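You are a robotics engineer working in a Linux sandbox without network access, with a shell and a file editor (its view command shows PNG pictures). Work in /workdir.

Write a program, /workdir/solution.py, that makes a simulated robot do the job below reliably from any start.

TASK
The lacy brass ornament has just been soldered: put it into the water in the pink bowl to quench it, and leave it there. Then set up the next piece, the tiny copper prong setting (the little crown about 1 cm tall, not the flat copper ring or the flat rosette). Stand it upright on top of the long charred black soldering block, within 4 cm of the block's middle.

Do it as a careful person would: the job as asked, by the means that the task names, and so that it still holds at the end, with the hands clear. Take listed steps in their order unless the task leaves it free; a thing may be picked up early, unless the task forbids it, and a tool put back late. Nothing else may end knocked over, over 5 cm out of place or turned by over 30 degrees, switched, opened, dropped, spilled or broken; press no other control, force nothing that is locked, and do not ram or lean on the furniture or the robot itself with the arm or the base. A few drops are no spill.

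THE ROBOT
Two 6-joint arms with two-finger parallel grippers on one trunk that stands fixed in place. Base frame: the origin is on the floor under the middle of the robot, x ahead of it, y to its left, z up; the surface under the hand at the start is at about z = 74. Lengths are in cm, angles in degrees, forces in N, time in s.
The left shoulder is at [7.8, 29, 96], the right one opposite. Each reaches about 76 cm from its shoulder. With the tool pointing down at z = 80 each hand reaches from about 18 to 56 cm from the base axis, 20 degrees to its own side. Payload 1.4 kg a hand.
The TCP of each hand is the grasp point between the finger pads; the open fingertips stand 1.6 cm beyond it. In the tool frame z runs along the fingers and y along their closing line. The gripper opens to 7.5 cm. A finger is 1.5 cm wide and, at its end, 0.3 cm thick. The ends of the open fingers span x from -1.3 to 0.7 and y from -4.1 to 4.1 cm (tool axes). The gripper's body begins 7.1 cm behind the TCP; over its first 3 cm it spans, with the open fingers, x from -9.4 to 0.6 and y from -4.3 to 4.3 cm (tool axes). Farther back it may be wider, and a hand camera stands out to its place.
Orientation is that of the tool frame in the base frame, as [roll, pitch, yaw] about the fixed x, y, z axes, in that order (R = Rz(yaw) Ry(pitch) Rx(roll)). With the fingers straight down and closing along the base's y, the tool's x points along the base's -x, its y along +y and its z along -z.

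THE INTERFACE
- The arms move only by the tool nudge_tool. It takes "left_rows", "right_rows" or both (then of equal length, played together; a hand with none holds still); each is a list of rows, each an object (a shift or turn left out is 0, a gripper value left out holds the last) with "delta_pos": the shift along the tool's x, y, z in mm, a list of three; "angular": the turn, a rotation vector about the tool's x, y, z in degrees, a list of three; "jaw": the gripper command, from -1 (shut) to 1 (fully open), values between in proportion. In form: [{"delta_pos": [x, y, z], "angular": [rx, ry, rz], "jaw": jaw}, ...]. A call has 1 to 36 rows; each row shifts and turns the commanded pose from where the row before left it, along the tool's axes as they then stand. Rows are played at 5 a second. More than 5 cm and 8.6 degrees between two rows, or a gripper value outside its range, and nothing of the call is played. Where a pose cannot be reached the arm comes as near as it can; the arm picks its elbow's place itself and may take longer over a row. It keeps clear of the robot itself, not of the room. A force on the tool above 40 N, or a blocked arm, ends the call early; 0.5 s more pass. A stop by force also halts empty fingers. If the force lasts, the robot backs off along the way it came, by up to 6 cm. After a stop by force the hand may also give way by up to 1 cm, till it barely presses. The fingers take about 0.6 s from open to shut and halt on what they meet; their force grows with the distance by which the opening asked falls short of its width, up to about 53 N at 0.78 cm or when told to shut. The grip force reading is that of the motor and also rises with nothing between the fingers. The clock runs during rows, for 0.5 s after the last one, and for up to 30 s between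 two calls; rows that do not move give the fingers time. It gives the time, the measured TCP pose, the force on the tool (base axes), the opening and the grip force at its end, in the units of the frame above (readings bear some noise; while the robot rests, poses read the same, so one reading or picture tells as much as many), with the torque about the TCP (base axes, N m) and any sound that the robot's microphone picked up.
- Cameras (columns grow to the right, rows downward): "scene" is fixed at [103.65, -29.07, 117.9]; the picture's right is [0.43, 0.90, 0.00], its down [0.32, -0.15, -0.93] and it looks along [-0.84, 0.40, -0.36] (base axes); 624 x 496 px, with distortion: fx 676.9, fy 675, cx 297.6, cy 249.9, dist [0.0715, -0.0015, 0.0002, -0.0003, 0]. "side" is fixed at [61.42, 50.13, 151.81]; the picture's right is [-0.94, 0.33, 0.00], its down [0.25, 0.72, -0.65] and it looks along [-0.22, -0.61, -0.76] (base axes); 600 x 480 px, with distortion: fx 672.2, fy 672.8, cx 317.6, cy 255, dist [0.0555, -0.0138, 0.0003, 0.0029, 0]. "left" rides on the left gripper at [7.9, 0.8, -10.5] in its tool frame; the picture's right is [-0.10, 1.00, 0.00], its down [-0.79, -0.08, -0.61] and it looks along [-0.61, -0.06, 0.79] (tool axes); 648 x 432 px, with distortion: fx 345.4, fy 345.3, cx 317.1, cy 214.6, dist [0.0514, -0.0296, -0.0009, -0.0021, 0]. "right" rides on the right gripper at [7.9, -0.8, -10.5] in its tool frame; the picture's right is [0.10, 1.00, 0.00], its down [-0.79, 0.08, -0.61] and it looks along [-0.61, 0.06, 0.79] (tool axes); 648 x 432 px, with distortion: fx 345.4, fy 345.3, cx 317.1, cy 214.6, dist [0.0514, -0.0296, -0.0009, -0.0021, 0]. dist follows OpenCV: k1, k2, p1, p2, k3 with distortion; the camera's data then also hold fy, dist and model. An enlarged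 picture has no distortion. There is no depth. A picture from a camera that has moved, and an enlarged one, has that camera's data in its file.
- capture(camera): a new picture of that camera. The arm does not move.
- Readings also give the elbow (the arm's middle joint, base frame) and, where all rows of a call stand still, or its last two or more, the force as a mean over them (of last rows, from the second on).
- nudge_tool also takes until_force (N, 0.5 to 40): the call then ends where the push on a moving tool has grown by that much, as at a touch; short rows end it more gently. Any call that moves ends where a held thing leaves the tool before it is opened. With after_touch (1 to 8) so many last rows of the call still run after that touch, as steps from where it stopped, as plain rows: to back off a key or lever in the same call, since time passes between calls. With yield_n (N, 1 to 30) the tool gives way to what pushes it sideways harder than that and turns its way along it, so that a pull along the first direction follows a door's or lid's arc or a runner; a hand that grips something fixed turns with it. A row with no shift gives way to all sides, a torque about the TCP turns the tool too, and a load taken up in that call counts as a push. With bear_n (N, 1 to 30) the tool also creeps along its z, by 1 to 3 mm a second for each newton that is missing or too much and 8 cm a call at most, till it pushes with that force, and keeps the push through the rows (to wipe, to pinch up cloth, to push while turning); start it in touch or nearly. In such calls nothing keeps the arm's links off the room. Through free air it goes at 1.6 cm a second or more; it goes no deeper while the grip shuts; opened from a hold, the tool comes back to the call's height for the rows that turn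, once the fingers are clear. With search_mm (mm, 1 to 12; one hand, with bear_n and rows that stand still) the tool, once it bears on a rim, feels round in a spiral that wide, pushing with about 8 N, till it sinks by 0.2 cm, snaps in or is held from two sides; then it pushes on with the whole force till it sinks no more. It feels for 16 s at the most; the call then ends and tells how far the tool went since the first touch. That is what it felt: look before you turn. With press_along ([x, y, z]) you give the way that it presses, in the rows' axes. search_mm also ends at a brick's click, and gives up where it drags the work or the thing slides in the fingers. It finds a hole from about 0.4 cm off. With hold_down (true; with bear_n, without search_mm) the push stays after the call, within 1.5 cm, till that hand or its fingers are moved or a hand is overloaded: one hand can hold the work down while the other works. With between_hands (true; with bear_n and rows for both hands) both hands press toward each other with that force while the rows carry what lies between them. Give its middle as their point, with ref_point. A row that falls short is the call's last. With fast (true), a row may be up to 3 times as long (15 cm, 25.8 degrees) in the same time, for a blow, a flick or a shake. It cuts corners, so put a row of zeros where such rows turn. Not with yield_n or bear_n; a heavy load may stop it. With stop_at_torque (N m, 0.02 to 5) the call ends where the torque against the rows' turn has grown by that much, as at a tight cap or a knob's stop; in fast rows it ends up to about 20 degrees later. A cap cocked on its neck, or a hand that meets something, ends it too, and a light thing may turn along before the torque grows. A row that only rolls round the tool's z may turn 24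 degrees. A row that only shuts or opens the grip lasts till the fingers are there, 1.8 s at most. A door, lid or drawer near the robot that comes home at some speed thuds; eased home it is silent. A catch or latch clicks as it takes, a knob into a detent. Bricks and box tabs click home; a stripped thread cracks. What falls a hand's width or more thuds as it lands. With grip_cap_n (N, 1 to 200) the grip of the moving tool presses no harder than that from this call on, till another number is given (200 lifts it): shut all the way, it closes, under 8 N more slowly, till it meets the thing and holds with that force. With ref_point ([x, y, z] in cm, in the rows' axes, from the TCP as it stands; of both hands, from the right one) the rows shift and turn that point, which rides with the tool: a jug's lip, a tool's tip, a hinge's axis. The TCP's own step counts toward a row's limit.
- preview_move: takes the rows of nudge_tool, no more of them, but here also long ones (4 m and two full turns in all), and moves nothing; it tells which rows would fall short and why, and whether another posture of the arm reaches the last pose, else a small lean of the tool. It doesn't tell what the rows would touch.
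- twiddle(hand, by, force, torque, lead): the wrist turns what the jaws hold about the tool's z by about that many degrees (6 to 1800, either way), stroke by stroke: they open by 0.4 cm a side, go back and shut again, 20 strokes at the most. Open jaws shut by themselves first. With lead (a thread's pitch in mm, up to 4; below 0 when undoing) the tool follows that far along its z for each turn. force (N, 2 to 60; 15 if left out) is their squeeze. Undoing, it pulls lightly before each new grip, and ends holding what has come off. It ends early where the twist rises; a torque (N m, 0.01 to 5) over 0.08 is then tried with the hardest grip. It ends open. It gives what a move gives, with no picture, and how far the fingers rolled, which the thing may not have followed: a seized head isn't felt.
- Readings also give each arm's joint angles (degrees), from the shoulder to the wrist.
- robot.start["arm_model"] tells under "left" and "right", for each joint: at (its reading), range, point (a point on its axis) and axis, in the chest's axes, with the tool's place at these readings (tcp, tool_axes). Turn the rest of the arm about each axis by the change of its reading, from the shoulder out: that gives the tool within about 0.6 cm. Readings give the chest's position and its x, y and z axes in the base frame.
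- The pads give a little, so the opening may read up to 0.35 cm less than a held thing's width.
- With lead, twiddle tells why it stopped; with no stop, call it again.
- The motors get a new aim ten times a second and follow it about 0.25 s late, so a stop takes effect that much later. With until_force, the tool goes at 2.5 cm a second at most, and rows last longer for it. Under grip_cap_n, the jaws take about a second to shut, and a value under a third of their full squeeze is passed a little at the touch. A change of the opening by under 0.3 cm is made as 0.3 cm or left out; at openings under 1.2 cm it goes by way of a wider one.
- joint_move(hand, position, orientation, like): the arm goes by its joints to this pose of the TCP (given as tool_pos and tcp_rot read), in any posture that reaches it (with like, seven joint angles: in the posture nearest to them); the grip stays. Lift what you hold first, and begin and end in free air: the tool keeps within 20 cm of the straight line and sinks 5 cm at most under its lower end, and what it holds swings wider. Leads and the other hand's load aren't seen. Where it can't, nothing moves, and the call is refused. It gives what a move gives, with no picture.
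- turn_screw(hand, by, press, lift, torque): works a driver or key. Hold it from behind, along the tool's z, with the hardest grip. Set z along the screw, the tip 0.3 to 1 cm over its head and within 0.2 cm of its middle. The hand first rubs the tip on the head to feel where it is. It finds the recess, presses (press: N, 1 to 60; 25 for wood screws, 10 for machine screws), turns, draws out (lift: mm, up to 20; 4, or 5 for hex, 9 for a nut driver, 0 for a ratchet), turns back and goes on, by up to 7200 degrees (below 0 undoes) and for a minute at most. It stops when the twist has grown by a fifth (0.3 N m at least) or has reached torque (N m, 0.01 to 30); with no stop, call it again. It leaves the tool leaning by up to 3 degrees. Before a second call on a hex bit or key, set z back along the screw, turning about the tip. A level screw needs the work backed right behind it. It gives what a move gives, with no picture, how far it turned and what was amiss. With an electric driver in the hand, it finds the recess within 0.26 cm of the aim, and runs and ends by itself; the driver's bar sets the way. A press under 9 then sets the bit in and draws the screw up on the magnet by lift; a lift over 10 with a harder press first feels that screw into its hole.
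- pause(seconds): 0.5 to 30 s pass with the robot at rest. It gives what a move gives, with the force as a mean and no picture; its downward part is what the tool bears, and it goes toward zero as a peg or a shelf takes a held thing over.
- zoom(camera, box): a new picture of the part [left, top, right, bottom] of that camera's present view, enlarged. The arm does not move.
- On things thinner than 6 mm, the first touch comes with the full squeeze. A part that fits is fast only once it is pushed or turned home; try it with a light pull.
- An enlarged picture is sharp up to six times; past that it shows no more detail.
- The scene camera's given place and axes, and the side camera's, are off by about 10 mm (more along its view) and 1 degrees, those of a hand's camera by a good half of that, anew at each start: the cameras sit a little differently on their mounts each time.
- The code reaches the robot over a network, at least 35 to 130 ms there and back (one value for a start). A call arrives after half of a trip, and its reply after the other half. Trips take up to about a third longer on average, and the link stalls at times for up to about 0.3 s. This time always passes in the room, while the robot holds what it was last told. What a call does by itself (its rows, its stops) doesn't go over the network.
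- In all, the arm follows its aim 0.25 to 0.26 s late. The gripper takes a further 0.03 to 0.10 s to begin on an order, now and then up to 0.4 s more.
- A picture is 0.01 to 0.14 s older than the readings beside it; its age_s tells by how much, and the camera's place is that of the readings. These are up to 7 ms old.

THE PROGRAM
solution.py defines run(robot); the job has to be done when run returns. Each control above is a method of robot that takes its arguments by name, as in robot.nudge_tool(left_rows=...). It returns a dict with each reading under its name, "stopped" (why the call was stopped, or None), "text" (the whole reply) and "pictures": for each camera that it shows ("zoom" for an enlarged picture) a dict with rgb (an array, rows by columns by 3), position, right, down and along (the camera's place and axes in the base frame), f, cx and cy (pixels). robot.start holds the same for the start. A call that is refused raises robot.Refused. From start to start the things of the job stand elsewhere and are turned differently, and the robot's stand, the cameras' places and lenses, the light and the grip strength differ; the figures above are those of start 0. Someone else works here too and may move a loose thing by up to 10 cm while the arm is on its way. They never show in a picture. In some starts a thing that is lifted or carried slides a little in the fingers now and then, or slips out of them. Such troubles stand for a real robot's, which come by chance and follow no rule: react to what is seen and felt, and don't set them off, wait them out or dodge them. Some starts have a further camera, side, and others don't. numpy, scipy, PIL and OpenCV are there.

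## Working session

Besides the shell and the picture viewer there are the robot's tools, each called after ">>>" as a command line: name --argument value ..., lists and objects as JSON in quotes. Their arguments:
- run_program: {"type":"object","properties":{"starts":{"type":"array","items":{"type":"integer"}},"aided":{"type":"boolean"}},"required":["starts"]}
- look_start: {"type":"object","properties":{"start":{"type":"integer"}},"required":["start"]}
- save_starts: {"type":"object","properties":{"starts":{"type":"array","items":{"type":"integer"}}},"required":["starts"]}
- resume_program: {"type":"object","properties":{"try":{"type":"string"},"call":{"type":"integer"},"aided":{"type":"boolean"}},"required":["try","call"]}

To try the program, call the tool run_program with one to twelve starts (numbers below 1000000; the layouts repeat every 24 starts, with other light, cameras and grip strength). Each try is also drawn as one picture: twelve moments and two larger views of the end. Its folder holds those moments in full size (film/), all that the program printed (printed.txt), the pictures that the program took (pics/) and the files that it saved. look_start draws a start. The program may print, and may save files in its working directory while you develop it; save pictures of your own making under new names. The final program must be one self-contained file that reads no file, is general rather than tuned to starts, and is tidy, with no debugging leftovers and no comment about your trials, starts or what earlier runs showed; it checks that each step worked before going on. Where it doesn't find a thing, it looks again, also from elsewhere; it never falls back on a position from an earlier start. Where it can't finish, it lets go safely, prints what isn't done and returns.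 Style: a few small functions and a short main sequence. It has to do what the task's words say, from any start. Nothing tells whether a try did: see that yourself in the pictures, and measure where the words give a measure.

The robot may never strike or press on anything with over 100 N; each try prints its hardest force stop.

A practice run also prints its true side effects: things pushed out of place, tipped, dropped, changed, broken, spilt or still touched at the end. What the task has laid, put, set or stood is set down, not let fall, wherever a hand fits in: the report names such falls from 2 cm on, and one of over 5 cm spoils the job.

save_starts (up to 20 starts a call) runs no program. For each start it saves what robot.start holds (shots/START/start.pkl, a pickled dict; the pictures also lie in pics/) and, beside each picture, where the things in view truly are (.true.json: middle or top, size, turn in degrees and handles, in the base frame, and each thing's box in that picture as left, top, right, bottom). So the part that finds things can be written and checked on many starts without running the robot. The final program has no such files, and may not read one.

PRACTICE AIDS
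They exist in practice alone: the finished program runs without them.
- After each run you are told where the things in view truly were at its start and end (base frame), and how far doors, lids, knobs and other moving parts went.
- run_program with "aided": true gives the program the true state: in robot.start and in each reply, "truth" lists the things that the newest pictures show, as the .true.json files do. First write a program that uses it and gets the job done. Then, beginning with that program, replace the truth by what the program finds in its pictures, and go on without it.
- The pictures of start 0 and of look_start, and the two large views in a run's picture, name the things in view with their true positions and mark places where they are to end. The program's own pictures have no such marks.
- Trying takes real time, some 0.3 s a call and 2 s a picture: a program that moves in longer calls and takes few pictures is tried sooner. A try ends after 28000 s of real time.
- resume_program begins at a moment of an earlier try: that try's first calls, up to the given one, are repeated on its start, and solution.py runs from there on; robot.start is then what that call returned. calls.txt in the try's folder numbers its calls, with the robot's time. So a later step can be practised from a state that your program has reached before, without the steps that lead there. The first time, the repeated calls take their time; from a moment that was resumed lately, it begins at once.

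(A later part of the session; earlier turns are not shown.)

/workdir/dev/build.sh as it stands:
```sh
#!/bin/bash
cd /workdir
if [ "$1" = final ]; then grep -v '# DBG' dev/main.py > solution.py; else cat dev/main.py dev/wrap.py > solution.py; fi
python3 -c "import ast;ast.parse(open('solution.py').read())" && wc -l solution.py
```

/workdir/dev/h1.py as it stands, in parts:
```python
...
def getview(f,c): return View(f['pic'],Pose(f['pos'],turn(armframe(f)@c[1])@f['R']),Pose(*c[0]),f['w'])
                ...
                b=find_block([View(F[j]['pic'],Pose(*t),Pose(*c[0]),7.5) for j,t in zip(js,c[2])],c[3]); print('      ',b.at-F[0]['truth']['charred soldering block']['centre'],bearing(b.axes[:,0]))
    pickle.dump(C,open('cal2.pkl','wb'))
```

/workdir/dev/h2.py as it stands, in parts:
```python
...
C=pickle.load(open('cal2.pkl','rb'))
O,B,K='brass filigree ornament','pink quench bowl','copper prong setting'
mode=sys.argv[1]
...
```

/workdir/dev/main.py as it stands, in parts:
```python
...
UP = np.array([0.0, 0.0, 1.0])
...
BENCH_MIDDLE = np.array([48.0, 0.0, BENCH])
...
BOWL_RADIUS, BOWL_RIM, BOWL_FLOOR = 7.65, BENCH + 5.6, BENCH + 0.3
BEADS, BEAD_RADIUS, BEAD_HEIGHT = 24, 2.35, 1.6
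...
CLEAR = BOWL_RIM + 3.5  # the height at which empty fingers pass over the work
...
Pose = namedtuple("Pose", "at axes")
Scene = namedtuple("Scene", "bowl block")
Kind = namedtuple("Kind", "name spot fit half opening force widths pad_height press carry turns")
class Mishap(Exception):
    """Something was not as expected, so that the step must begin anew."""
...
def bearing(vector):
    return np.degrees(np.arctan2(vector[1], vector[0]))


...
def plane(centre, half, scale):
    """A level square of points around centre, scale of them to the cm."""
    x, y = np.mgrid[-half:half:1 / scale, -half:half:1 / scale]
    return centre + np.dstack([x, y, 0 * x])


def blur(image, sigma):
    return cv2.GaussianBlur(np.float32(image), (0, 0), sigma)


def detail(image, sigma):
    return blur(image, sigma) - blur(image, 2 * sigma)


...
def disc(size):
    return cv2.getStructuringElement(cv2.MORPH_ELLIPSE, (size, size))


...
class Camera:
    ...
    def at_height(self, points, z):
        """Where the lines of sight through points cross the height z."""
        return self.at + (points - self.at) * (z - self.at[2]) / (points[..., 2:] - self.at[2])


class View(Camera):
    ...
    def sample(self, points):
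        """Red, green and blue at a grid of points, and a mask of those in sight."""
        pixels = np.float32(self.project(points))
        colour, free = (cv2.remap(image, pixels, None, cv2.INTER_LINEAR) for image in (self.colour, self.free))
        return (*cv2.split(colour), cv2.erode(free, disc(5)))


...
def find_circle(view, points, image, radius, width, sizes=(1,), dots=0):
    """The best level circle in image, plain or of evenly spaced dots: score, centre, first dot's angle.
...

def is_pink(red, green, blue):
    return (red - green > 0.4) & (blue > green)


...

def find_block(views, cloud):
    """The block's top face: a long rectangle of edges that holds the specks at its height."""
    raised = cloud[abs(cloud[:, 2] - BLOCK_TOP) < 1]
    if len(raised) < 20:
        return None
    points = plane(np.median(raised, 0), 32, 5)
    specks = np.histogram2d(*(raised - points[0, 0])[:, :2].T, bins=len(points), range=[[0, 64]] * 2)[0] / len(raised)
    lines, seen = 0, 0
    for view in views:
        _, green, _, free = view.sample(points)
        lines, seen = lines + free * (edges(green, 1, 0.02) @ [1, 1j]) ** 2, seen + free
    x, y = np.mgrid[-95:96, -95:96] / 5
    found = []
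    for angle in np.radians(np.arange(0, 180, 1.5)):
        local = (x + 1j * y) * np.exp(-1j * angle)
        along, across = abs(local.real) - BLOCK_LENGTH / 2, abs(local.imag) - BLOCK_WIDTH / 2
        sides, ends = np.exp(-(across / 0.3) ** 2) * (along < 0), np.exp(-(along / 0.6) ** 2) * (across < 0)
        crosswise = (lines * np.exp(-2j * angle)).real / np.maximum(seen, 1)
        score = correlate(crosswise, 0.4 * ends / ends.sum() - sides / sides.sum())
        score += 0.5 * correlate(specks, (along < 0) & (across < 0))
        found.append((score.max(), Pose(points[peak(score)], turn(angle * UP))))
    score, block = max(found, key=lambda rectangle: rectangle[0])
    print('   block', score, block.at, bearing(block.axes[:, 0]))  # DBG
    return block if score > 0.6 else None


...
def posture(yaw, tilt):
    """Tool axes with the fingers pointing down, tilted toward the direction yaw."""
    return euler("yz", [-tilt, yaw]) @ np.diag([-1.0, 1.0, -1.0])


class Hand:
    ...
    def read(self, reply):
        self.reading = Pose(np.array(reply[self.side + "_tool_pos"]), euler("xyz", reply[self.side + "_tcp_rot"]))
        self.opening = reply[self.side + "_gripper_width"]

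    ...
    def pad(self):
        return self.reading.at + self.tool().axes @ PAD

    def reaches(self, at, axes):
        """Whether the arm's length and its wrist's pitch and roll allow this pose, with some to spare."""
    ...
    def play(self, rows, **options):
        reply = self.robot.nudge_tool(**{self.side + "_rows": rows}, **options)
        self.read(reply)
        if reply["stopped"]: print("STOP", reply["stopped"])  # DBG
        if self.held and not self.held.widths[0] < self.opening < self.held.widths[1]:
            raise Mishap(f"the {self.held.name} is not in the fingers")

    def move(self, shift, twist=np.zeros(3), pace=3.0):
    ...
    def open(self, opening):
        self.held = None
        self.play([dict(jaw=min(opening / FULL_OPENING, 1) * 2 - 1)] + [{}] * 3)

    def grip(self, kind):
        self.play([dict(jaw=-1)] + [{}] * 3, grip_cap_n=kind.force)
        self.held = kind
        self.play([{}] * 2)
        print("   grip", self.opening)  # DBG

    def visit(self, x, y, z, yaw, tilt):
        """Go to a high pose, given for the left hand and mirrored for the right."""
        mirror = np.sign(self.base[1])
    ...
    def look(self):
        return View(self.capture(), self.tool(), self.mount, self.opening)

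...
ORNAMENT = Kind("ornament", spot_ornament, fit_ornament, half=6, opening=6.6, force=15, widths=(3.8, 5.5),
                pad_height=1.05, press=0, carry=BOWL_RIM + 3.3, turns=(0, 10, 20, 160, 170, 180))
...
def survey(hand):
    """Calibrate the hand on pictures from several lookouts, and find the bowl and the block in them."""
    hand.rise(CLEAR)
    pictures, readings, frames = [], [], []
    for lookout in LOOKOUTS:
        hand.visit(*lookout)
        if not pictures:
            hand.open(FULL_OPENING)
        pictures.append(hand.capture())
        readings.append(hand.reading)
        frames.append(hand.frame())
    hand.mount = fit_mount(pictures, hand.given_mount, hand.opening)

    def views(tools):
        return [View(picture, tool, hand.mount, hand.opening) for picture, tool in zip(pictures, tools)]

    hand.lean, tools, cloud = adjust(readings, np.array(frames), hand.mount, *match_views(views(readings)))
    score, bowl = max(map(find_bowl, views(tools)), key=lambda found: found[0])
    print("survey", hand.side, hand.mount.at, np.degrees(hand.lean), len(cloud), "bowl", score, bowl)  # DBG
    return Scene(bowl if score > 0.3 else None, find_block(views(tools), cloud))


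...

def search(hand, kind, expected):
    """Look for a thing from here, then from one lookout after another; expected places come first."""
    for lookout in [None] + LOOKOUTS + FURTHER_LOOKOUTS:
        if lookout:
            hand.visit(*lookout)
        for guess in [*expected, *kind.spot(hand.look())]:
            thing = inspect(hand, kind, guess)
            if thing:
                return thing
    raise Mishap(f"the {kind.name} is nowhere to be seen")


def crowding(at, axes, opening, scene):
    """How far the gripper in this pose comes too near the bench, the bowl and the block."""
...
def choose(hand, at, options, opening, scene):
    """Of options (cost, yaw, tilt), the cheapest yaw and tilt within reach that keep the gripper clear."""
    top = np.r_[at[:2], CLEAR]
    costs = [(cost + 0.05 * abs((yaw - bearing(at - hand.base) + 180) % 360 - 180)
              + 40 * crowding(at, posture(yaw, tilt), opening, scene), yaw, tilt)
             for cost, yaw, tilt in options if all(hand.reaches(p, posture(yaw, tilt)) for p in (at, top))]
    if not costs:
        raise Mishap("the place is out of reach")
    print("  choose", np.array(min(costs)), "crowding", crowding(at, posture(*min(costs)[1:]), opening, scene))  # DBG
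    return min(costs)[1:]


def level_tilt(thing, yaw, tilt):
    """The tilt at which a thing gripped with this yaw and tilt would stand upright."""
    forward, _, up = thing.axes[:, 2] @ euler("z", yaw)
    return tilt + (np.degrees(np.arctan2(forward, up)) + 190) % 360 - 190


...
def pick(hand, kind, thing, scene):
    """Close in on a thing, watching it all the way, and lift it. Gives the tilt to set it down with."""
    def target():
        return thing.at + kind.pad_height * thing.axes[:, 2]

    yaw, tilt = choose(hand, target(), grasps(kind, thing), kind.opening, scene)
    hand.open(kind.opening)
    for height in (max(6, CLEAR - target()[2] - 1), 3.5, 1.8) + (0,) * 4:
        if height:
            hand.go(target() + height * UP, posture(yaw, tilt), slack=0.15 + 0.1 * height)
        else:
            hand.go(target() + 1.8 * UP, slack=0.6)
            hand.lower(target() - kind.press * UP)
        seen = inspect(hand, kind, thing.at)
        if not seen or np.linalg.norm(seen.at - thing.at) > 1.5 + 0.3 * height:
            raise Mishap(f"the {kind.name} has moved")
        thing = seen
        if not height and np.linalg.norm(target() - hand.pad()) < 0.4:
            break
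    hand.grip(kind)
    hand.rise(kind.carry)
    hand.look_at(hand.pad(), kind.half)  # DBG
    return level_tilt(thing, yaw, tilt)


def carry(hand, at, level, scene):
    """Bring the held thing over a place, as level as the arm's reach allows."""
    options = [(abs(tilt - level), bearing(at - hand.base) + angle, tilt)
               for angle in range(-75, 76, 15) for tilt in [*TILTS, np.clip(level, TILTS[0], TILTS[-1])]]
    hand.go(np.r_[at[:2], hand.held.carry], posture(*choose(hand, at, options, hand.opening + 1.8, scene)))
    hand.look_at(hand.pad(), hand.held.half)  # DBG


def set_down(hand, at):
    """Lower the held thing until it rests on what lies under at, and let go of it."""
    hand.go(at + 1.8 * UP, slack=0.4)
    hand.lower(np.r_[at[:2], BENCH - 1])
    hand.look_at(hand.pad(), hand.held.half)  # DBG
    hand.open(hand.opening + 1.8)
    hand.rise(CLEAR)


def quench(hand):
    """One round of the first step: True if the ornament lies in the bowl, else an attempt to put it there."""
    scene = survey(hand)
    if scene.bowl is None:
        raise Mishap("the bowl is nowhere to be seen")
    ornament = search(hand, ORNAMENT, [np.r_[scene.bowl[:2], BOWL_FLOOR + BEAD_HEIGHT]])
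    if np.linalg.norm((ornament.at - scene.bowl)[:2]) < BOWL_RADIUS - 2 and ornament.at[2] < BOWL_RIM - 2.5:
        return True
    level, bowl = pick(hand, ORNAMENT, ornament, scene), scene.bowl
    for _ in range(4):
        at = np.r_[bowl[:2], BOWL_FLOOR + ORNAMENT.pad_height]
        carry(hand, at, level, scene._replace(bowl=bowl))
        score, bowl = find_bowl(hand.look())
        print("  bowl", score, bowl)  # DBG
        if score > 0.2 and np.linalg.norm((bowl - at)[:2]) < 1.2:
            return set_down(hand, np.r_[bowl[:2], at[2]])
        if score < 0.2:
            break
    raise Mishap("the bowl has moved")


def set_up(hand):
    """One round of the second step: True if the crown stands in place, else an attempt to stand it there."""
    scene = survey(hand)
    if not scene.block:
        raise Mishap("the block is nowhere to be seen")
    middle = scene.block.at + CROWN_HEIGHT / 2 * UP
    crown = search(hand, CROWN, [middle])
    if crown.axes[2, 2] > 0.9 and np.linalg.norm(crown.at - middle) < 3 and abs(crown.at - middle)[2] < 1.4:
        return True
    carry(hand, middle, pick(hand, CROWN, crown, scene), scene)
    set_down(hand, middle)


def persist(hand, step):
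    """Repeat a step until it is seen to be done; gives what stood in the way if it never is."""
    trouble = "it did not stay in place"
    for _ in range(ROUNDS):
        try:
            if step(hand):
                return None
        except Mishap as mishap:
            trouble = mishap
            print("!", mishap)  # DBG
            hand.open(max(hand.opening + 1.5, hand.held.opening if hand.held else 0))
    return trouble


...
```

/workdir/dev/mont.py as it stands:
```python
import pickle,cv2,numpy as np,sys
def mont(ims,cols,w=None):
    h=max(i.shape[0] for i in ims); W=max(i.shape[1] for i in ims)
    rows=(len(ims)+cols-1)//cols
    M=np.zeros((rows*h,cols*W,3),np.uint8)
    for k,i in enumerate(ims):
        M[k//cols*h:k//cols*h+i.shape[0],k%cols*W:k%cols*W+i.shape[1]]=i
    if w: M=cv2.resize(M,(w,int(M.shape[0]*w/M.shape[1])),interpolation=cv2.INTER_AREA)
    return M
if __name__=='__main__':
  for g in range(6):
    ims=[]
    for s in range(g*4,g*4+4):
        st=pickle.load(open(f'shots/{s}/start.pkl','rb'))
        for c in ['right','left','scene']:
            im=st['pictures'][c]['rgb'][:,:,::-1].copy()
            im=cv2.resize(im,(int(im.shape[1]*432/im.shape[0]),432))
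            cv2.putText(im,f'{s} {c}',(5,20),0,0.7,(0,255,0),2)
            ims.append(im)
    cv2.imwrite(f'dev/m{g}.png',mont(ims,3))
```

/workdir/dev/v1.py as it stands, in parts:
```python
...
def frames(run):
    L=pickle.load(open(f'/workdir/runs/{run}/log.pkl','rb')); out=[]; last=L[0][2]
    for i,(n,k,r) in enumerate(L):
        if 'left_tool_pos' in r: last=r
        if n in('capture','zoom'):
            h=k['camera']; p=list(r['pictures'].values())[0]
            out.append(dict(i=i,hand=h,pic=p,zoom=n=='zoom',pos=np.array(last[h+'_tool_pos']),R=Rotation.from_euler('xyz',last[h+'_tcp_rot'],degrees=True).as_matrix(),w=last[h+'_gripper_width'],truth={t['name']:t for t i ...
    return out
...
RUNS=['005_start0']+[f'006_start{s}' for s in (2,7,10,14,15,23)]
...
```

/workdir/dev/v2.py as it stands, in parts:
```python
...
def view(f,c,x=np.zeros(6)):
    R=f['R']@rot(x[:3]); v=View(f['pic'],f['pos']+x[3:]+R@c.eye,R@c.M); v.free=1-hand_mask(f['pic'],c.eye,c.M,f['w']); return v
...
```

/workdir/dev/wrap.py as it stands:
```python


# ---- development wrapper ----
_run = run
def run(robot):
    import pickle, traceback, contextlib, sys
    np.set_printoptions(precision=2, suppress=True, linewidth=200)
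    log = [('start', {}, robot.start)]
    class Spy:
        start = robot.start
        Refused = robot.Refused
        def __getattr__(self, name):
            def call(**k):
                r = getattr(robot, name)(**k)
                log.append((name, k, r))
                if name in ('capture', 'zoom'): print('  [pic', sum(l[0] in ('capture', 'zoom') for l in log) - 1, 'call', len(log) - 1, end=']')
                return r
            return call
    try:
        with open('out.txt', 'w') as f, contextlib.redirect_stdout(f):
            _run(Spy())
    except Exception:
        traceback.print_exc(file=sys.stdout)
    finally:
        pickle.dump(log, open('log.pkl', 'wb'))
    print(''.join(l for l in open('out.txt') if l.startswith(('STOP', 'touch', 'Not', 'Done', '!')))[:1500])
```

View /workdir/dev/a.png

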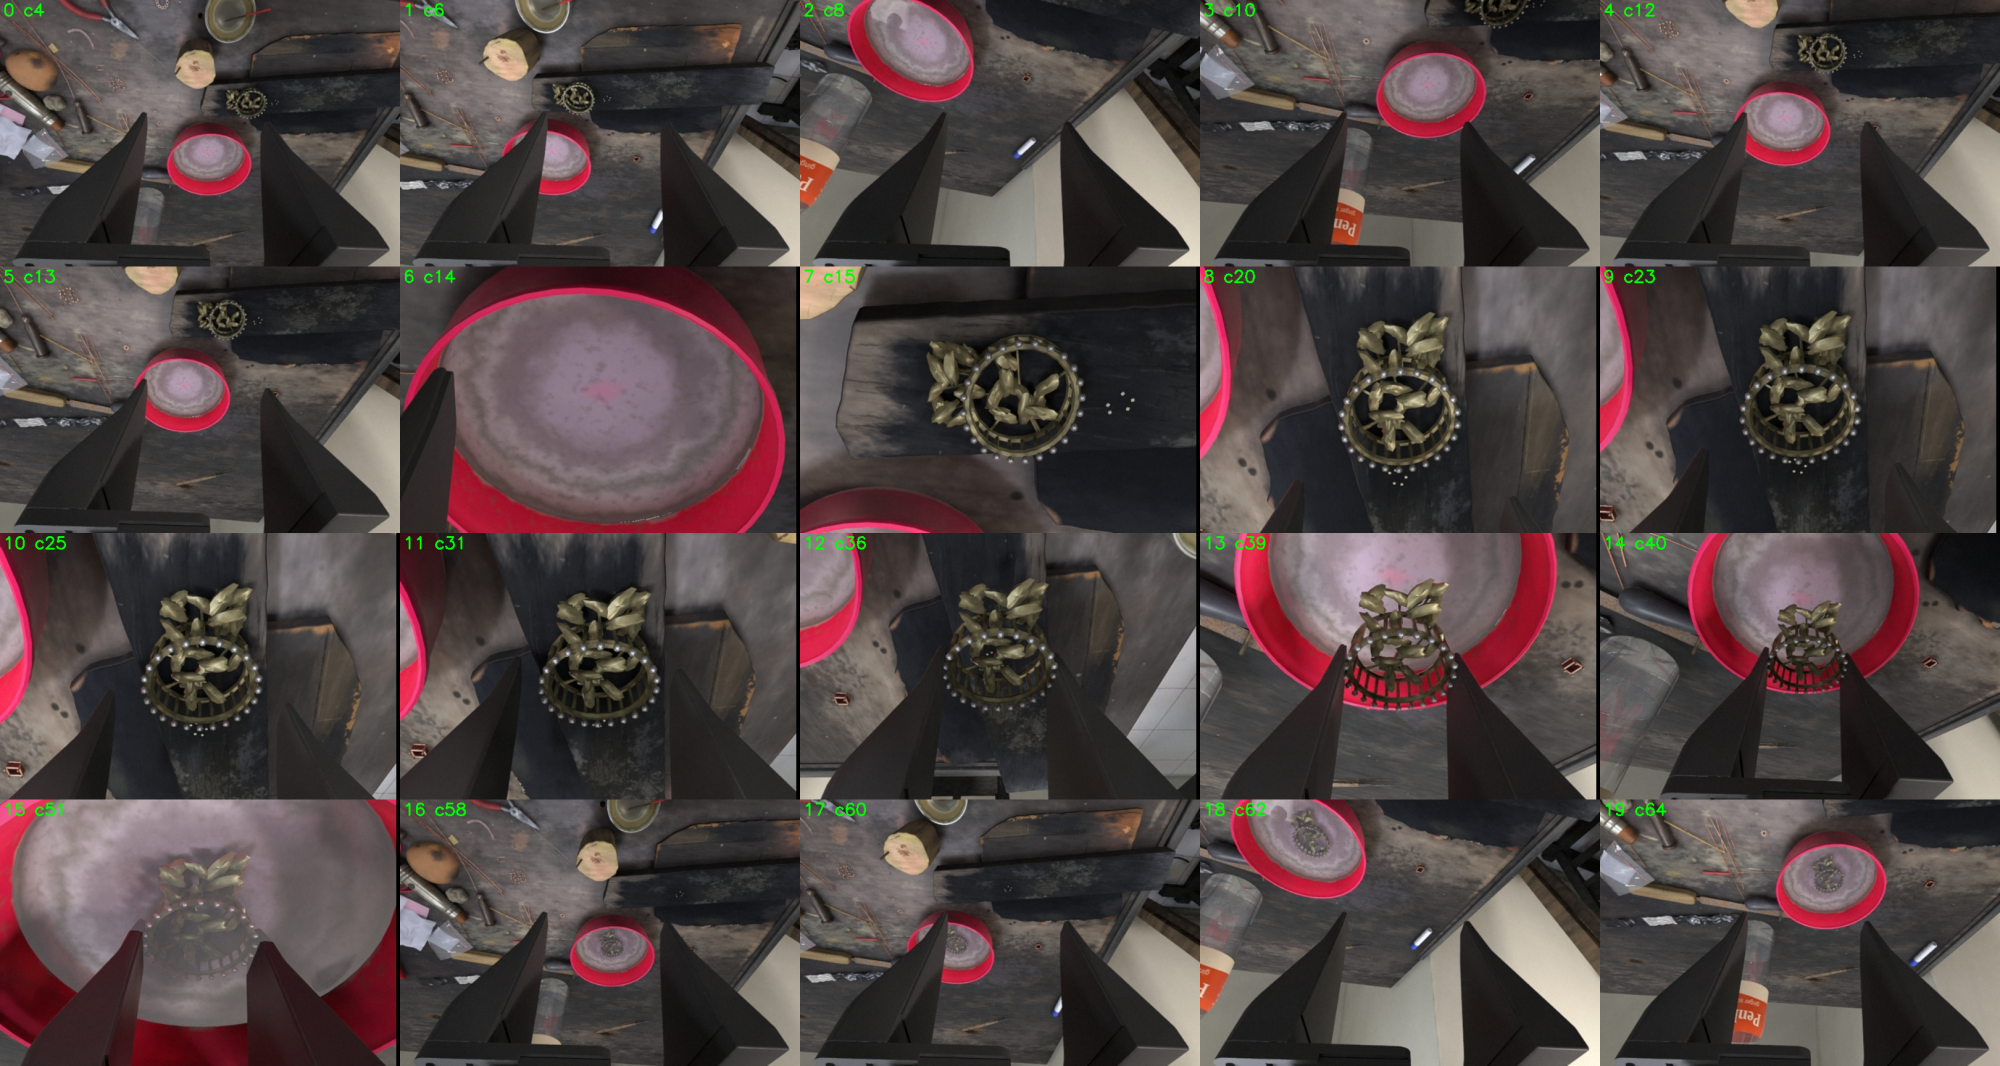

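```bash
cd /workdir/dev && cat > h4.py <<'EOF'
from h1 import *
import glob,os
def find_bowl(view):
    points = plane(np.r_[BENCH_MIDDLE[:2], BOWL_RIM], 32, 6)
    red, green, blue, free = view.sample(points)
    pink = cv2.morphologyEx(np.uint8(is_pink(red, green, blue) * free), cv2.MORPH_OPEN, disc(3))
    _, labels, sizes, _ = cv2.connectedComponentsWithStats(np.uint8(is_pink(red, green, blue)))
    pink = (labels > 0) & (sizes[labels, cv2.CC_STAT_AREA] > 90)
    outline = np.zeros_like(free)
    if pink.any(): cv2.polylines(outline, [cv2.convexHull(np.argwhere(pink)[:, ::-1].astype(np.int32))], True, 1, 2)
    score, centre, _ = find_circle(view, points, outline * cv2.erode(free,disc(5)) * cv2.dilate(np.uint8(pink), disc(5)), 7.8, 0.15, np.arange(0.88, 1.15, 0.02))
    return score, centre
def lace(view,bowl):
    points = plane(np.r_[bowl[:2], BOWL_FLOOR+1], 8, 8)
    red, green, blue, free = view.sample(points)
    inside = np.linalg.norm((view.at_height(points,BOWL_RIM)-bowl)[...,:2],axis=2)<BOWL_RADIUS-.8
    water = cv2.erode(np.uint8(free*inside*(red-green<0.3)*(np.linalg.norm((points-bowl)[...,:2],axis=2)<5.5)),disc(7))
    d=blur(np.minimum(abs(detail(green,1)),.03)*water,10)
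    y=green-blue; y2=green-.5*(blue+red)
    dd=blur(np.minimum(abs(detail(y2,1.5)),.03)*water,10)
    return d.max()*1000,dd.max()*1000,water.mean()*256,np.hstack([abs(detail(green,1))*water*25,abs(detail(y2,1.5))*water*25])
C=pickle.load(open('cal2.pkl','rb')); B='pink quench bowl'; ims=[]
for run in RUNS+['007_start2','007_start7']:
    F=frames(run); new=run[2]=='7'; c=C[run.replace('007','006'),'right']; print(run)
    for j in ((0,1,2,3,4,14,16,18,19,20,21,22) if new else (4,5,6,7,15,18,19)):
        f=F[j]; v=getview(f,c); t=f['truth'].get(B)
        if not t or f['zoom']: continue
        s,X=find_bowl(v); o=f['truth'].get('brass filigree ornament'); a,b,ar,im=lace(v,X); ims.append(np.uint8(np.clip(im,0,1)*255)[...,None].repeat(3,2))
        print('   ',j,round(float(s),2),X-np.r_[t['centre'][:2],BOWL_RIM],'IN' if o and o['centre'][2]<76 else '--',round(a,1),round(b,1),int(ar),end=' |')
    print()
cv2.imwrite('a.png',mont(ims,7))
EOF
python3 h4.py
```

```text
005_start0
    4 0.28 [-1.24 -0.38  0.59] -- 5.4 4.6 54 |    5 0.55 [-1.31 -0.02  1.01] -- 5.9 4.3 62 |    6 0.58 [-0.53  0.65  0.49] -- 5.8 3.8 66 |    7 0.51 [-0.88  0.31  0.52] -- 6.0 3.8 67 |    15 0.47 [-0.03  0.21  0.26] -- 7.5 4.2 77 |    18 0.57 [-0.2   0.37  0.55] IN 19.9 7.8 79 |    19 0.49 [-0.99  0.14  0.9 ] IN 20.4 8.1 69 |
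006_start2
    4 0.24 [-1.33  1.11  0.59] -- 5.0 4.6 41 |    5 0.5 [-0.84  1.46  1.02] -- 5.4 4.6 59 |    6 0.48 [-0.98  2.23  1.42] -- 5.4 4.4 52 |    7 0.54 [-1.73  1.76  1.01] -- 5.5 4.6 54 |    15 0.22 [1.09 1.38 1.01] -- 5.4 5.2 45 |    18 0.32 [ 1.01  1.77 -1.87] -- 5.4 5.8 29 |    19 0.38 [-2.48  1.37 -0.48] -- 6.3 1.1 20 |
006_start7
    4 0.51 [-1.74  0.39  1.13] -- 6.8 4.1 69 |    5 0.65 [-0.77  0.8   0.99] -- 7.6 4.2 76 |    6 0.68 [-0.81  1.46  0.94] -- 9.6 4.4 75 |    7 0.5 [-0.93  1.05  0.5 ] -- 6.3 3.7 63 |    15 0.46 [-0.13  0.4   0.3 ] -- 20.8 15.7 79 |    18 0.59 [-0.2   0.51  0.32] IN 19.1 8.0 82 |    19 0.72 [-1.27  0.33 -0.47] IN 21.2 9.7 81 |
006_start10
    4 0.49 [-0.99 -0.86  0.58] -- 5.7 4.3 43 |    5 0.65 [-0.58 -0.48  0.51] -- 6.1 3.6 74 |    6 0.64 [-0.17  0.    0.  ] -- 6.4 3.8 73 |    7 0.57 [-0.62 -0.33  0.5 ] -- 5.8 3.5 73 |    15 0.53 [-0.17 -0.33  0.  ] -- 6.8 4.2 74 |    18 0.49 [ 0.03 -0.13  0.  ] -- 7.2 4.2 79 |    19 0.63 [-0.46 -0.6   0.45] -- 6.9 3.9 78 |
006_start14
    4 0.25 [-1.63 -0.57  1.12] -- 5.3 4.4 41 |    5 0.57 [-0.5  -0.48  0.5 ] -- 6.3 3.7 67 |    6 0.58 [-0.35 -0.31  0.47] -- 6.4 4.0 66 |    7 0.66 [-0.71 -0.33  0.5 ] -- 6.4 3.9 66 |    15 0.45 [ 0.17 -0.33  0.  ] -- 13.9 7.1 68 |    18 0.53 [ 0.23 -0.13  0.  ] IN 19.1 7.7 72 |    19 0.58 [-0.52 -0.42  0.44] IN 20.9 8.6 71 |
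006_start15
    4 0.47 [-0.98 -0.96  0.56] -- 5.2 4.0 28 |    5 0.6 [-0.5 -0.5  0. ] -- 6.9 3.9 71 |    6 0.71 [-0.33 -0.5   0.  ] -- 7.3 4.1 73 |    7 0.47 [-1.53 -0.69  0.96] -- 6.8 4.3 66 |    15 0.23 [-0.27 -0.94  0.25] -- 5.6 1.1 17 |    18 0.48 [ 0.03 -0.59 -0.32] -- 9.0 4.4 66 |    19 0.68 [-0.13 -0.77  0.  ] -- 6.8 4.0 75 |
006_start23
    4 0.58 [-0.96 -0.45  0.57] -- 6.2 4.3 74 |    5 0.66 [-0.55  0.25  0.5 ] -- 6.5 3.3 78 |    6 0.58 [-0.89  0.75  0.48] -- 6.7 3.6 58 |    7 0.48 [-0.76  0.08  0.5 ] -- 6.0 3.1 53 |    15 0.47 [-0.33  0.    0.  ] -- 24.4 17.6 78 |    18 0.48 [-0.33  0.17  0.  ] IN 18.9 7.9 79 |    19 0.68 [-0.47  0.27  0.45] IN 23.3 11.9 79 |
007_start2
    0 0.12 [-21.12 -21.82  -3.97] -- 13.6 4.7 50 |    1 0.53 [-2.13  2.55  1.12] -- 5.2 5.1 49 |    2 0.51 [-0.99  2.15  1.45] -- 5.4 4.5 52 |    3 0.41 [-1.25  1.03  1.44] -- 4.6 4.1 21 |    4 0.39 [-0.66  1.91  0.54] -- 5.5 3.2 59 |    14 0.49 [0.4  1.16 1.26] -- 18.0 12.1 69 |    16 0.24 [1.03 2.29 0.79] -- 11.2 5.8 60 |    18 0.29 [-0.45  1.73  0.56] IN 15.8 6.4 48 |    19 0.52 [-1.51  2.64  1.1 ] IN 15.6 6.8 49 |    20 0.49 [-0.79  2.2   1.75] IN 16.0 7.2 45 |    21 0.5 [-0.99  1.29  1.44] IN 15.6 6.9 39 |    22 0.41 [-0.84  2.06  1.04] IN 16.4 7.0 55 |
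007_start7
    0 0.58 [-1.05  0.89  0.57] -- 6.4 3.6 69 |    1 0.37 [-1.38  1.46  0.55] -- 5.8 3.7 36 |    2 0.64 [-0.66  1.36  0.95] -- 11.9 4.1 74 |    3 0.64 [-0.62  0.59  0.96] -- 7.4 4.2 76 |    4 0.52 [-1.39  1.17  1.04] -- 7.2 3.9 71 |    14 0.53 [-0.    0.74  0.26] -- 25.1 19.7 80 |    16 0.61 [-1.59  0.79  1.1 ] IN 19.1 8.0 61 |    18 0.63 [-0.82  1.51  0.93] IN 21.1 10.2 70 |    19 0.69 [-0.48  0.6   0.95] IN 21.3 9.8 74 |    20 0.53 [-1.26  1.17  1.03] IN 19.4 9.2 70 |    21 0.53 [-1.42  1.17  1.03] IN 19.5 8.9 70 |
```

```bash
cd /workdir && python3 - <<'EOF'
s=open('dev/main.py').read()
a=s.index("def is_pink"); b=s.index("def find_block")
s=s[:a]+'''def large_pink(red, green, blue, least):
    """Mask of the pink patches of more than least pixels."""
    _, labels, sizes, _ = cv2.connectedComponentsWithStats(np.uint8((red - green > 0.4) & (blue > green)))
    return np.uint8((labels > 0) & (sizes[labels, cv2.CC_STAT_AREA] > least))


def find_bowl(view):
    """Score and centre of the bowl's rim, a bright line along the outline of the pink."""
    points = plane(np.r_[BENCH_MIDDLE[:2], BOWL_RIM], 32, 6)
    red, green, blue, free = view.sample(points)
    pink, outline = large_pink(red, green, blue, 90), np.zeros_like(free)
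    if pink.any():
        cv2.polylines(outline, [cv2.convexHull(cv2.findNonZero(pink))], True, 1, 3)
    rim = (np.clip(detail(red, 1.2) / 0.05, -1, 1) + outline) * pink * free
    return find_circle(view, points, rim, BOWL_RADIUS, 0.18, np.arange(0.88, 1.14, 0.02))[:2]


def lace_in_water(view, bowl):
    """The densest fine detail that shows through the bowl's water."""
    points = plane(np.r_[bowl[:2], BOWL_FLOOR + 1], 8, 8)
    red, green, _, free = view.sample(points)
    through_mouth = np.linalg.norm(view.at_height(points, bowl[2]) - bowl, axis=2) < BOWL_RADIUS - 0.8
    on_floor = np.linalg.norm((points - bowl)[..., :2], axis=2) < BOWL_RADIUS - 2
    water = cv2.erode(free * (through_mouth & on_floor & (red - green < 0.3)), disc(7))
    return blur(np.minimum(abs(detail(green, 1)) / 0.03, 1) * water, 10).max()


'''+s[b:]
s=s.replace('''    _, labels, sizes, _ = cv2.connectedComponentsWithStats(np.uint8(is_pink(red, green, blue)))
    bowl = cv2.dilate(np.uint8((labels > 0) & (sizes[labels, cv2.CC_STAT_AREA] > 150)), disc(9))
''','''    bowl = cv2.dilate(large_pink(red, green, blue, 150), disc(9))
''')
s=s.replace('namedtuple("Scene", "bowl block")','namedtuple("Scene", "bowl block views")')
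s=s.replace('''    score, bowl = max(map(find_bowl, views(tools)), key=lambda found: found[0])
''','''    seen = views(tools)
    score, bowl = max(map(find_bowl, seen), key=lambda found: found[0])
''').replace("return Scene(bowl if score > 0.3 else None, find_block(views(tools), cloud))","return Scene(bowl if score > 0.4 else None, find_block(seen, cloud), seen)")
s=s.replace('''    ornament = search(hand, ORNAMENT, [np.r_[scene.bowl[:2], BOWL_FLOOR + BEAD_HEIGHT]])
    if np.linalg.norm((ornament.at - scene.bowl)[:2]) < BOWL_RADIUS - 2 and ornament.at[2] < BOWL_RIM - 2.5:
        return True
    level, bowl = pick(hand, ORNAMENT, ornament, scene), scene.bowl
''','''    print("  lace", np.array([lace_in_water(view, scene.bowl) for view in scene.views]))  # DBG
    if np.median([lace_in_water(view, scene.bowl) for view in scene.views]) > 0.36:
        return True
    level, bowl = pick(hand, ORNAMENT, search(hand, ORNAMENT), scene), scene.bowl
''').replace("def search(hand, kind, expected):","def search(hand, kind, expected=()):")
s=s.replace("score > 0.2 and","score > 0.4 and").replace("if score < 0.2:","if score < 0.4:")
open('dev/main.py','w').write(s)
h=open('dev/h4.py').read()
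a=h.index("def find_bowl"); b=h.index("C=pickle")
h=h[:a]+"from main import find_bowl,lace_in_water\n"+h[b:]
h=h.replace("a,b,ar,im=lace(v,X); ims.append(np.uint8(np.clip(im,0,1)*255)[...,None].repeat(3,2))","a=float(lace_in_water(v,X))").replace("round(a,1),round(b,1),int(ar)","round(a,2)").replace("cv2.imwrite('a.png',mont(ims,7))","")
open('dev/h4.py','w').write(h)
EOF
cd dev; python3 h4.py; ./build.sh
```

```text
005_start0
    4 0.79 [-0.5  -0.17  0.  ] -- 0.22 |    5 1.29 [-0.67  0.15  0.52] -- 0.2 |    6 1.4 [-0.53  0.65  0.49] -- 0.19 |    7 1.3 [-0.33  0.33  0.  ] -- 0.22 |    15 0.98 [-0.03  0.21  0.26] -- 0.28 |    18 1.23 [-0.02  0.5   0.28] IN 0.66 |    19 1.22 [-0.42  0.3   0.46] IN 0.68 |
006_start2
    4 0.68 [-1.33  1.27  0.59] -- 0.16 |    5 1.16 [-1.    1.46  1.02] -- 0.18 |    6 1.16 [-1.14  2.23  1.42] -- 0.17 |    7 1.38 [-0.96  1.8   0.51] -- 0.19 |    15 0.46 [0.27 0.94 1.19] -- 0.16 |    18 0.61 [ 1.81  1.98 -1.52] -- 0.18 |    19 0.88 [-1.6   1.37 -0.99] -- 0.26 |
006_start7
    4 1.18 [-0.67  0.5   0.  ] -- 0.24 |    5 1.43 [-0.23  0.9   0.5 ] -- 0.23 |    6 1.5 [-0.41  1.4   0.48] -- 0.32 |    7 1.14 [-0.5  1.   0. ] -- 0.23 |    15 1.0 [0.  0.5 0. ] -- 0.73 |    18 1.32 [-0.07  0.6   0.  ] IN 0.63 |    19 1.57 [-1.44  0.33 -0.47] IN 0.7 |
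006_start10
    4 1.12 [-0.5  -0.67  0.  ] -- 0.21 |    5 1.41 [-0.17 -0.33  0.  ] -- 0.21 |    6 1.38 [-0.17  0.    0.  ] -- 0.22 |    7 1.26 [-0.17 -0.33  0.  ] -- 0.21 |    15 1.1 [-0.17 -0.33  0.  ] -- 0.24 |    18 1.08 [ 0.03 -0.13  0.  ] -- 0.25 |    19 1.4 [-0.13 -0.47  0.  ] -- 0.22 |
006_start14
    4 0.71 [-0.91 -0.21  0.57] -- 0.18 |    5 1.29 [ 0.   -0.33  0.  ] -- 0.24 |    6 1.28 [ 0.   -0.33  0.  ] -- 0.24 |    7 1.47 [-0.17 -0.33  0.  ] -- 0.23 |    15 0.91 [ 0.17 -0.33  0.  ] -- 0.5 |    18 1.1 [ 0.23 -0.13  0.  ] IN 0.64 |    19 1.38 [-0.1 -0.3  0. ] IN 0.7 |
006_start15
    4 1.07 [-0.33 -0.5   0.  ] -- 0.2 |    5 1.37 [-0.5 -0.5  0. ] -- 0.24 |    6 1.5 [-0.33 -0.5   0.  ] -- 0.26 |    7 1.11 [-0.33 -0.67  0.  ] -- 0.25 |    15 0.48 [ 0.12 -0.55 -0.26] -- 0.22 |    18 0.99 [ 0.03 -0.76 -0.32] -- 0.3 |    19 1.49 [-0.13 -0.77  0.  ] -- 0.24 |
006_start23
    4 1.46 [-0.33 -0.33  0.  ] -- 0.22 |    5 1.43 [-0.17  0.33  0.  ] -- 0.23 |    6 1.17 [-0.33  0.67  0.  ] -- 0.24 |    7 1.14 [-0.33  0.    0.  ] -- 0.22 |    15 1.0 [-0.33  0.    0.  ] -- 0.82 |    18 1.03 [-0.33  0.17  0.  ] IN 0.63 |    19 1.35 [-0.17  0.33  0.  ] IN 0.78 |
007_start2
    0 0.45 [-1.95  1.45  1.12] -- 0.15 |    1 1.32 [-1.41  2.53  0.57] -- 0.17 |    2 1.16 [-0.99  2.15  1.45] -- 0.17 |    3 0.94 [-0.69  1.24  0.98] -- 0.15 |    4 1.1 [-1.61  1.99  1.06] -- 0.18 |    14 0.69 [0.61 1.25 1.1 ] -- 0.66 |    16 0.49 [ 4.86  0.53 -0.97] -- 0.77 |    18 0.8 [-1.52  1.69  1.1 ] IN 0.5 |    19 1.31 [-1.67  2.64  1.1 ] IN 0.52 |    20 1.13 [-1.1   2.35  1.75] IN 0.53 |    21 1.15 [-0.99  1.29  1.44] IN 0.52 |    22 1.11 [-1.16  2.06  1.04] IN 0.54 |
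007_start7
    0 1.35 [-0.5  1.   0. ] -- 0.24 |    1 0.88 [-1.38  1.46  0.55] -- 0.2 |    2 1.41 [-0.25  1.26  0.49] -- 0.4 |    3 1.4 [-0.23  0.71  0.49] -- 0.24 |    4 1.19 [-0.79  1.17  0.53] -- 0.23 |    14 1.07 [-0.    0.74  0.26] -- 0.84 |    16 1.53 [-0.89  0.9   0.56] IN 0.64 |    18 1.37 [-0.25  1.42  0.47] IN 0.7 |    19 1.52 [-0.48  0.6   0.95] IN 0.71 |    20 1.22 [-0.8   1.17  0.53] IN 0.64 |    21 1.26 [-0.8   1.17  0.53] IN 0.65 |
768 solution.py
```

```bash
cd /workdir && python3 - <<'EOF'
s=open('dev/main.py').read()
s=s.replace('''        if self.held and not self.held.widths[0] < self.opening < self.held.widths[1]:
            raise Mishap(f"the {self.held.name} is not in the fingers")
''','''        if self.held and self.opening < 0.4:
            raise Mishap(f"the {self.held.name} slipped out of the fingers")
''')
s=s.replace('''        self.play([dict(jaw=-1)] + [{}] * 3, grip_cap_n=kind.force)
        self.held = kind
        self.play([{}] * 2)
        print("   grip", self.opening)  # DBG
''','''        self.play([dict(jaw=-1)] + [{}] * 3, grip_cap_n=kind.force)
        self.play([{}] * 2)
        print("   grip", self.opening)  # DBG
        if not kind.widths[0] < self.opening < kind.widths[1]:
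            raise Mishap(f"the fingers missed the {kind.name}")
        self.held = kind
''')
a=s.index("    top = np.r_[at[:2], CLEAR]"); b=s.index("def level_tilt")
s=s[:a]+'''    def total(option):
        cost, yaw, tilt = option
        axes, aside = posture(yaw, tilt), abs((yaw - bearing(at - hand.base) + 180) % 360 - 180)
        short = sum(not hand.reaches(np.r_[at[:2], z], axes) for z in (at[2], CLEAR))
        return cost + 0.05 * aside + 40 * crowding(at, axes, opening, scene) + 500 * short

    best = min(options, key=total)
    print("  choose", np.array(best), round(total(best), 1), "crowding", round(crowding(at, posture(*best[1:]), opening, scene), 2))  # DBG
    return best[1:]


'''+s[b:]
s=s.replace('''            break
    hand.grip(kind)
''','''            break
    if np.linalg.norm(target() - hand.pad()) > 0.9:
        raise Mishap(f"the fingers do not get to the {kind.name}")
    hand.grip(kind)
''')
a=s.index("    level, bowl = pick(hand, ORNAMENT"); b=s.index("def set_up")
s=s[:a]+'''    ornament = search(hand, ORNAMENT)
    level = pick(hand, ORNAMENT, ornament, scene)
    for _ in range(4):
        at = np.r_[scene.bowl[:2], BOWL_FLOOR + ORNAMENT.pad_height]
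        carry(hand, at, level, scene)
        score, bowl = find_bowl(hand.look())
        print("  bowl", score, bowl)  # DBG
        if score > 0.55 and np.linalg.norm((bowl - at)[:2]) < 1.2:
            return set_down(hand, np.r_[bowl[:2], at[2]])
        scene = scene._replace(bowl=bowl if score > 0.25 else scene.bowl)
    at = ornament.at + ORNAMENT.pad_height * UP
    carry(hand, at, level, scene)
    set_down(hand, at)
    raise Mishap("the bowl was not found under the hand")


'''+s[b:]
s=s.replace("hand.open(max(hand.opening + 1.5, hand.held.opening if hand.held else 0))","hand.open(hand.opening + 1.8)")
s=s.replace("return Scene(bowl if score > 0.4 else None","return Scene(bowl if score > 0.6 else None")
open('dev/main.py','w').write(s)
EOF
dev/build.sh
```

```text
776 solution.py
```

>>> run_program --starts '[2,7,15]' --aided true

```text
start 2: the program ran to its end; ended at 205 s after 200 calls; force stops 0; side effects: none; picture: runs/008_start2/film.png
truly, at the start (base frame, cm): brass filigree ornament middle [45.4, -4.1, 78.2], turned -90.0 degrees; pink quench bowl middle [59.0, -8.0, 76.8], turned -90.0 degrees; copper prong setting middle [57.3, 8.9, 74.4], turned -136.0 degrees; charred soldering block middle [43.6, 6.8, 76.1], turned -90.0 degrees; flux brush middle [33.7, -6.4, 76.8], turned -91.0 degrees; round wooden block middle [40.3, -12.5, 78.1], turned -90.0 degrees; flux dish middle [33.9, -8.6, 75.5], turned -90.0 degrees; copper halo ring middle [33.5, -17.8, 74.1], turned -90.0 degrees; sooted clay tile middle [38.9, 7.4, 74.4], turned -90.0 degrees; steel binding wire middle [39.0, -21.0, 74.0], turned -90.0 degrees; chain nose pliers handle middle [33.4, -26.7, 74.5], turned to 0.0 degrees (shut 0.0, open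 35.0); chain nose pliers middle [36.2, -26.6, 74.5], turned -90.0 degrees; jump ring middle [41.5, -25.2, 74.0], turned -90.0 degrees; broken black tile middle [48.7, 9.8, 74.4], turned -90.0 degrees; bent copper strip middle [39.6, -29.9, 74.0], turned -90.0 degrees; tiny copper rosette middle [53.5, -18.1, 74.1], turned -90.0 degrees
truly, at the end (base frame, cm): brass filigree ornament middle [58.7, -8.2, 75.3], turned -151.0 degrees; pink quench bowl middle [59.0, -8.0, 76.8], turned -90.0 degrees; copper prong setting middle [43.4, 6.5, 77.8], turned -121.0 degrees; charred soldering block middle [43.6, 6.8, 76.1], turned -90.0 degrees; chain nose pliers handle middle [33.4, -26.7, 74.5], turned to 0.0 degrees (shut 0.0, open 35.0); chain nose pliers middle [36.2, -26.6, 74.5], turned -90.0 degrees; bent copper strip middle [39.6, -29.9, 74.0], turned -90.0 degrees; fine copper wire middle [39.2, -38.3, 74.0], turned -90.0 degrees; bright copper wire middle [41.2, -36.4, 74.2], turned -90.0 degrees; brass square middle [41.6, -34.4, 74.0], turned -90.0 degrees; thick copper wire middle [42.2, -36.9, 74.1], turned -90.0 degrees; rusty chasing punch middle [39.4, -44.2, 74.6], turned -90.0 degrees; jump ring middle [41.5, -25.2, 74.0], turned -90.0 degrees; bright copper wire middle [44.1, -33.9, 74.1], turned -90.0 degrees; fine copper wire middle [40.1, -43.9, 74.0], turned -90.0 degrees; fine copper wire middle [39.9, -44.2, 74.0], turned -90.0 degrees
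truly, parts that move: chain nose pliers handle turns from 0 (shut) to 35 (open) degrees: 0 at the start, 0 to 0 on the way, 0 at the end; blue lined tool drawer slides from 0 (shut) to 330 (open) mm: 0 at the start, 0 to 0 on the way, 0 at the end
Done: the ornament lies in the water and the crown stands on the block.

start 7: the program ran to its end; ended at 184 s after 182 calls; force stops 0; side effects: none; picture: runs/008_start7/film.png
truly, at the start (base frame, cm): brass filigree ornament middle [35.4, -9.1, 78.2], turned -90.0 degrees; pink quench bowl middle [49.0, -13.0, 76.8], turned -90.0 degrees; copper prong setting middle [49.3, 4.1, 74.4], turned 86.0 degrees; charred soldering block middle [33.6, 1.8, 76.1], turned -90.0 degrees; round wooden block middle [30.3, -17.5, 78.1], turned -90.0 degrees; flux brush middle [23.7, -11.4, 76.8], turned -91.0 degrees; flux dish middle [23.9, -13.6, 75.5], turned -90.0 degrees; sooted clay tile middle [28.9, 2.4, 74.4], turned -90.0 degrees; copper halo ring middle [23.5, -22.8, 74.1], turned -90.0 degrees; steel binding wire middle [29.0, -26.0, 74.0], turned -90.0 degrees; broken black tile middle [38.7, 4.8, 74.4], turned -90.0 degrees; jump ring middle [31.5, -30.2, 74.0], turned -90.0 degrees; chain nose pliers handle middle [23.4, -31.7, 74.5], turned to 0.0 degrees (shut 0.0, open 35.0); chain nose pliers middle [26.2, -31.6, 74.5], turned -90.0 degrees; tiny copper rosette middle [43.5, -23.1, 74.1], turned -90.0 degrees; bent copper strip middle [29.6, -34.9, 74.0], turned -90.0 degrees
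truly, at the end (base frame, cm): brass filigree ornament middle [48.3, -13.3, 75.3], turned -152.0 degrees; pink quench bowl middle [49.0, -13.0, 76.8], turned -90.0 degrees; copper prong setting middle [33.7, 2.1, 77.8], turned 44.0 degrees; charred soldering block middle [33.6, 1.8, 76.1], turned -90.0 degrees; chain nose pliers middle [26.2, -31.6, 74.5], turned -90.0 degrees; bent copper strip middle [29.6, -34.9, 74.0], turned -90.0 degrees; chain nose pliers handle middle [23.4, -31.7, 74.5], turned to 0.0 degrees (shut 0.0, open 35.0); jump ring middle [31.5, -30.2, 74.0], turned -90.0 degrees; bent wire snippet middle [33.9, -32.7, 74.0], turned -90.0 degrees; brass square middle [31.6, -39.4, 74.0], turned -90.0 degrees; bright copper wire middle [31.2, -41.4, 74.2], turned -90.0 degrees; bright copper wire middle [34.1, -38.9, 74.1], turned -90.0 degrees; steel binding wire middle [29.0, -26.0, 74.0], turned -90.0 degrees; thick copper wire middle [32.2, -41.9, 74.1], turned -90.0 degrees; clay crucible middle [35.5, -43.2, 75.4], turned -98.0 degrees; fine copper wire middle [29.2, -43.3, 74.0], turned -90.0 degrees
truly, parts that move: chain nose pliers handle turns from 0 (shut) to 35 (open) degrees: 0 at the start, 0 to 0 on the way, 0 at the end; blue lined tool drawer slides from 0 (shut) to 330 (open) mm: 0 at the start, 0 to 0 on the way, 0 at the end; steel tweezers leaf turns from 0 (shut) to 5 (open) degrees: -0 at the start, -0 to -0 on the way, -0 at the end
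Done: the ornament lies in the water and the crown stands on the block.

start 15: the program ran to its end; ended at 155 s after 139 calls; force stops 0; side effects: none; picture: runs/008_start15/film.png
truly, at the start (base frame, cm): brass filigree ornament middle [35.4, 0.9, 78.2], turned -90.0 degrees; pink quench bowl middle [49.0, -3.0, 76.8], turned -90.0 degrees; copper prong setting middle [59.3, 21.4, 74.4], turned -179.0 degrees; charred soldering block middle [33.6, 11.8, 76.1], turned -90.0 degrees; rusty chasing punch middle [29.4, -39.2, 74.6], turned -90.0 degrees; brass shanked ball burr middle [27.9, -43.7, 74.2], turned -90.0 degrees; fine copper wire middle [29.9, -39.2, 74.0], turned -90.0 degrees; red wire coil middle [36.0, -44.1, 75.9], turned -90.0 degrees; fine copper wire middle [30.1, -38.9, 74.0], turned -90.0 degrees; phone middle [33.3, -58.1, 79.4], turned -132.0 degrees; brass sheet middle [34.8, -44.4, 74.0], turned -90.0 degrees; small plastic disc middle [26.0, -50.9, 74.2], turned -90.0 degrees; clay crucible middle [35.5, -33.2, 75.4], turned -98.0 degrees; brass sheet middle [38.1, -43.2, 74.0], turned -90.0 degrees; fine copper wire middle [29.2, -33.3, 74.0], turned -90.0 degrees; balled tissue middle [37.9, -50.0, 74.9]
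truly, at the end (base frame, cm): brass filigree ornament middle [48.4, -3.5, 75.3], turned -143.0 degrees; pink quench bowl middle [49.0, -3.0, 76.8], turned -90.0 degrees; copper prong setting middle [33.3, 11.6, 77.8], turned 146.0 degrees; charred soldering block middle [33.6, 11.7, 76.1], turned -90.0 degrees; clay crucible middle [35.5, -33.2, 75.4], turned -98.0 degrees; rusty chasing punch middle [29.4, -39.2, 74.6], turned -90.0 degrees; fine copper wire middle [29.2, -33.3, 74.0], turned -90.0 degrees; bright copper wire middle [31.2, -31.4, 74.2], turned -90.0 degrees; thick copper wire middle [32.2, -31.9, 74.1], turned -90.0 degrees; fine copper wire middle [30.1, -38.9, 74.0], turned -90.0 degrees; fine copper wire middle [29.9, -39.2, 74.0], turned -90.0 degrees; brass square middle [31.6, -29.4, 74.0], turned -90.0 degrees; bright copper wire middle [34.1, -28.9, 74.1], turned -90.0 degrees; bent copper strip middle [29.6, -24.9, 74.0], turned -90.0 degrees; brass shanked ball burr middle [27.9, -43.7, 74.2], turned -90.0 degrees; chain nose pliers middle [26.2, -21.6, 74.5], turned -90.0 degrees
truly, parts that move: chain nose pliers handle turns from 0 (shut) to 35 (open) degrees: 0 at the start, 0 to 0 on the way, 0 at the end
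Done: the ornament lies in the water and the crown stands on the block.
```

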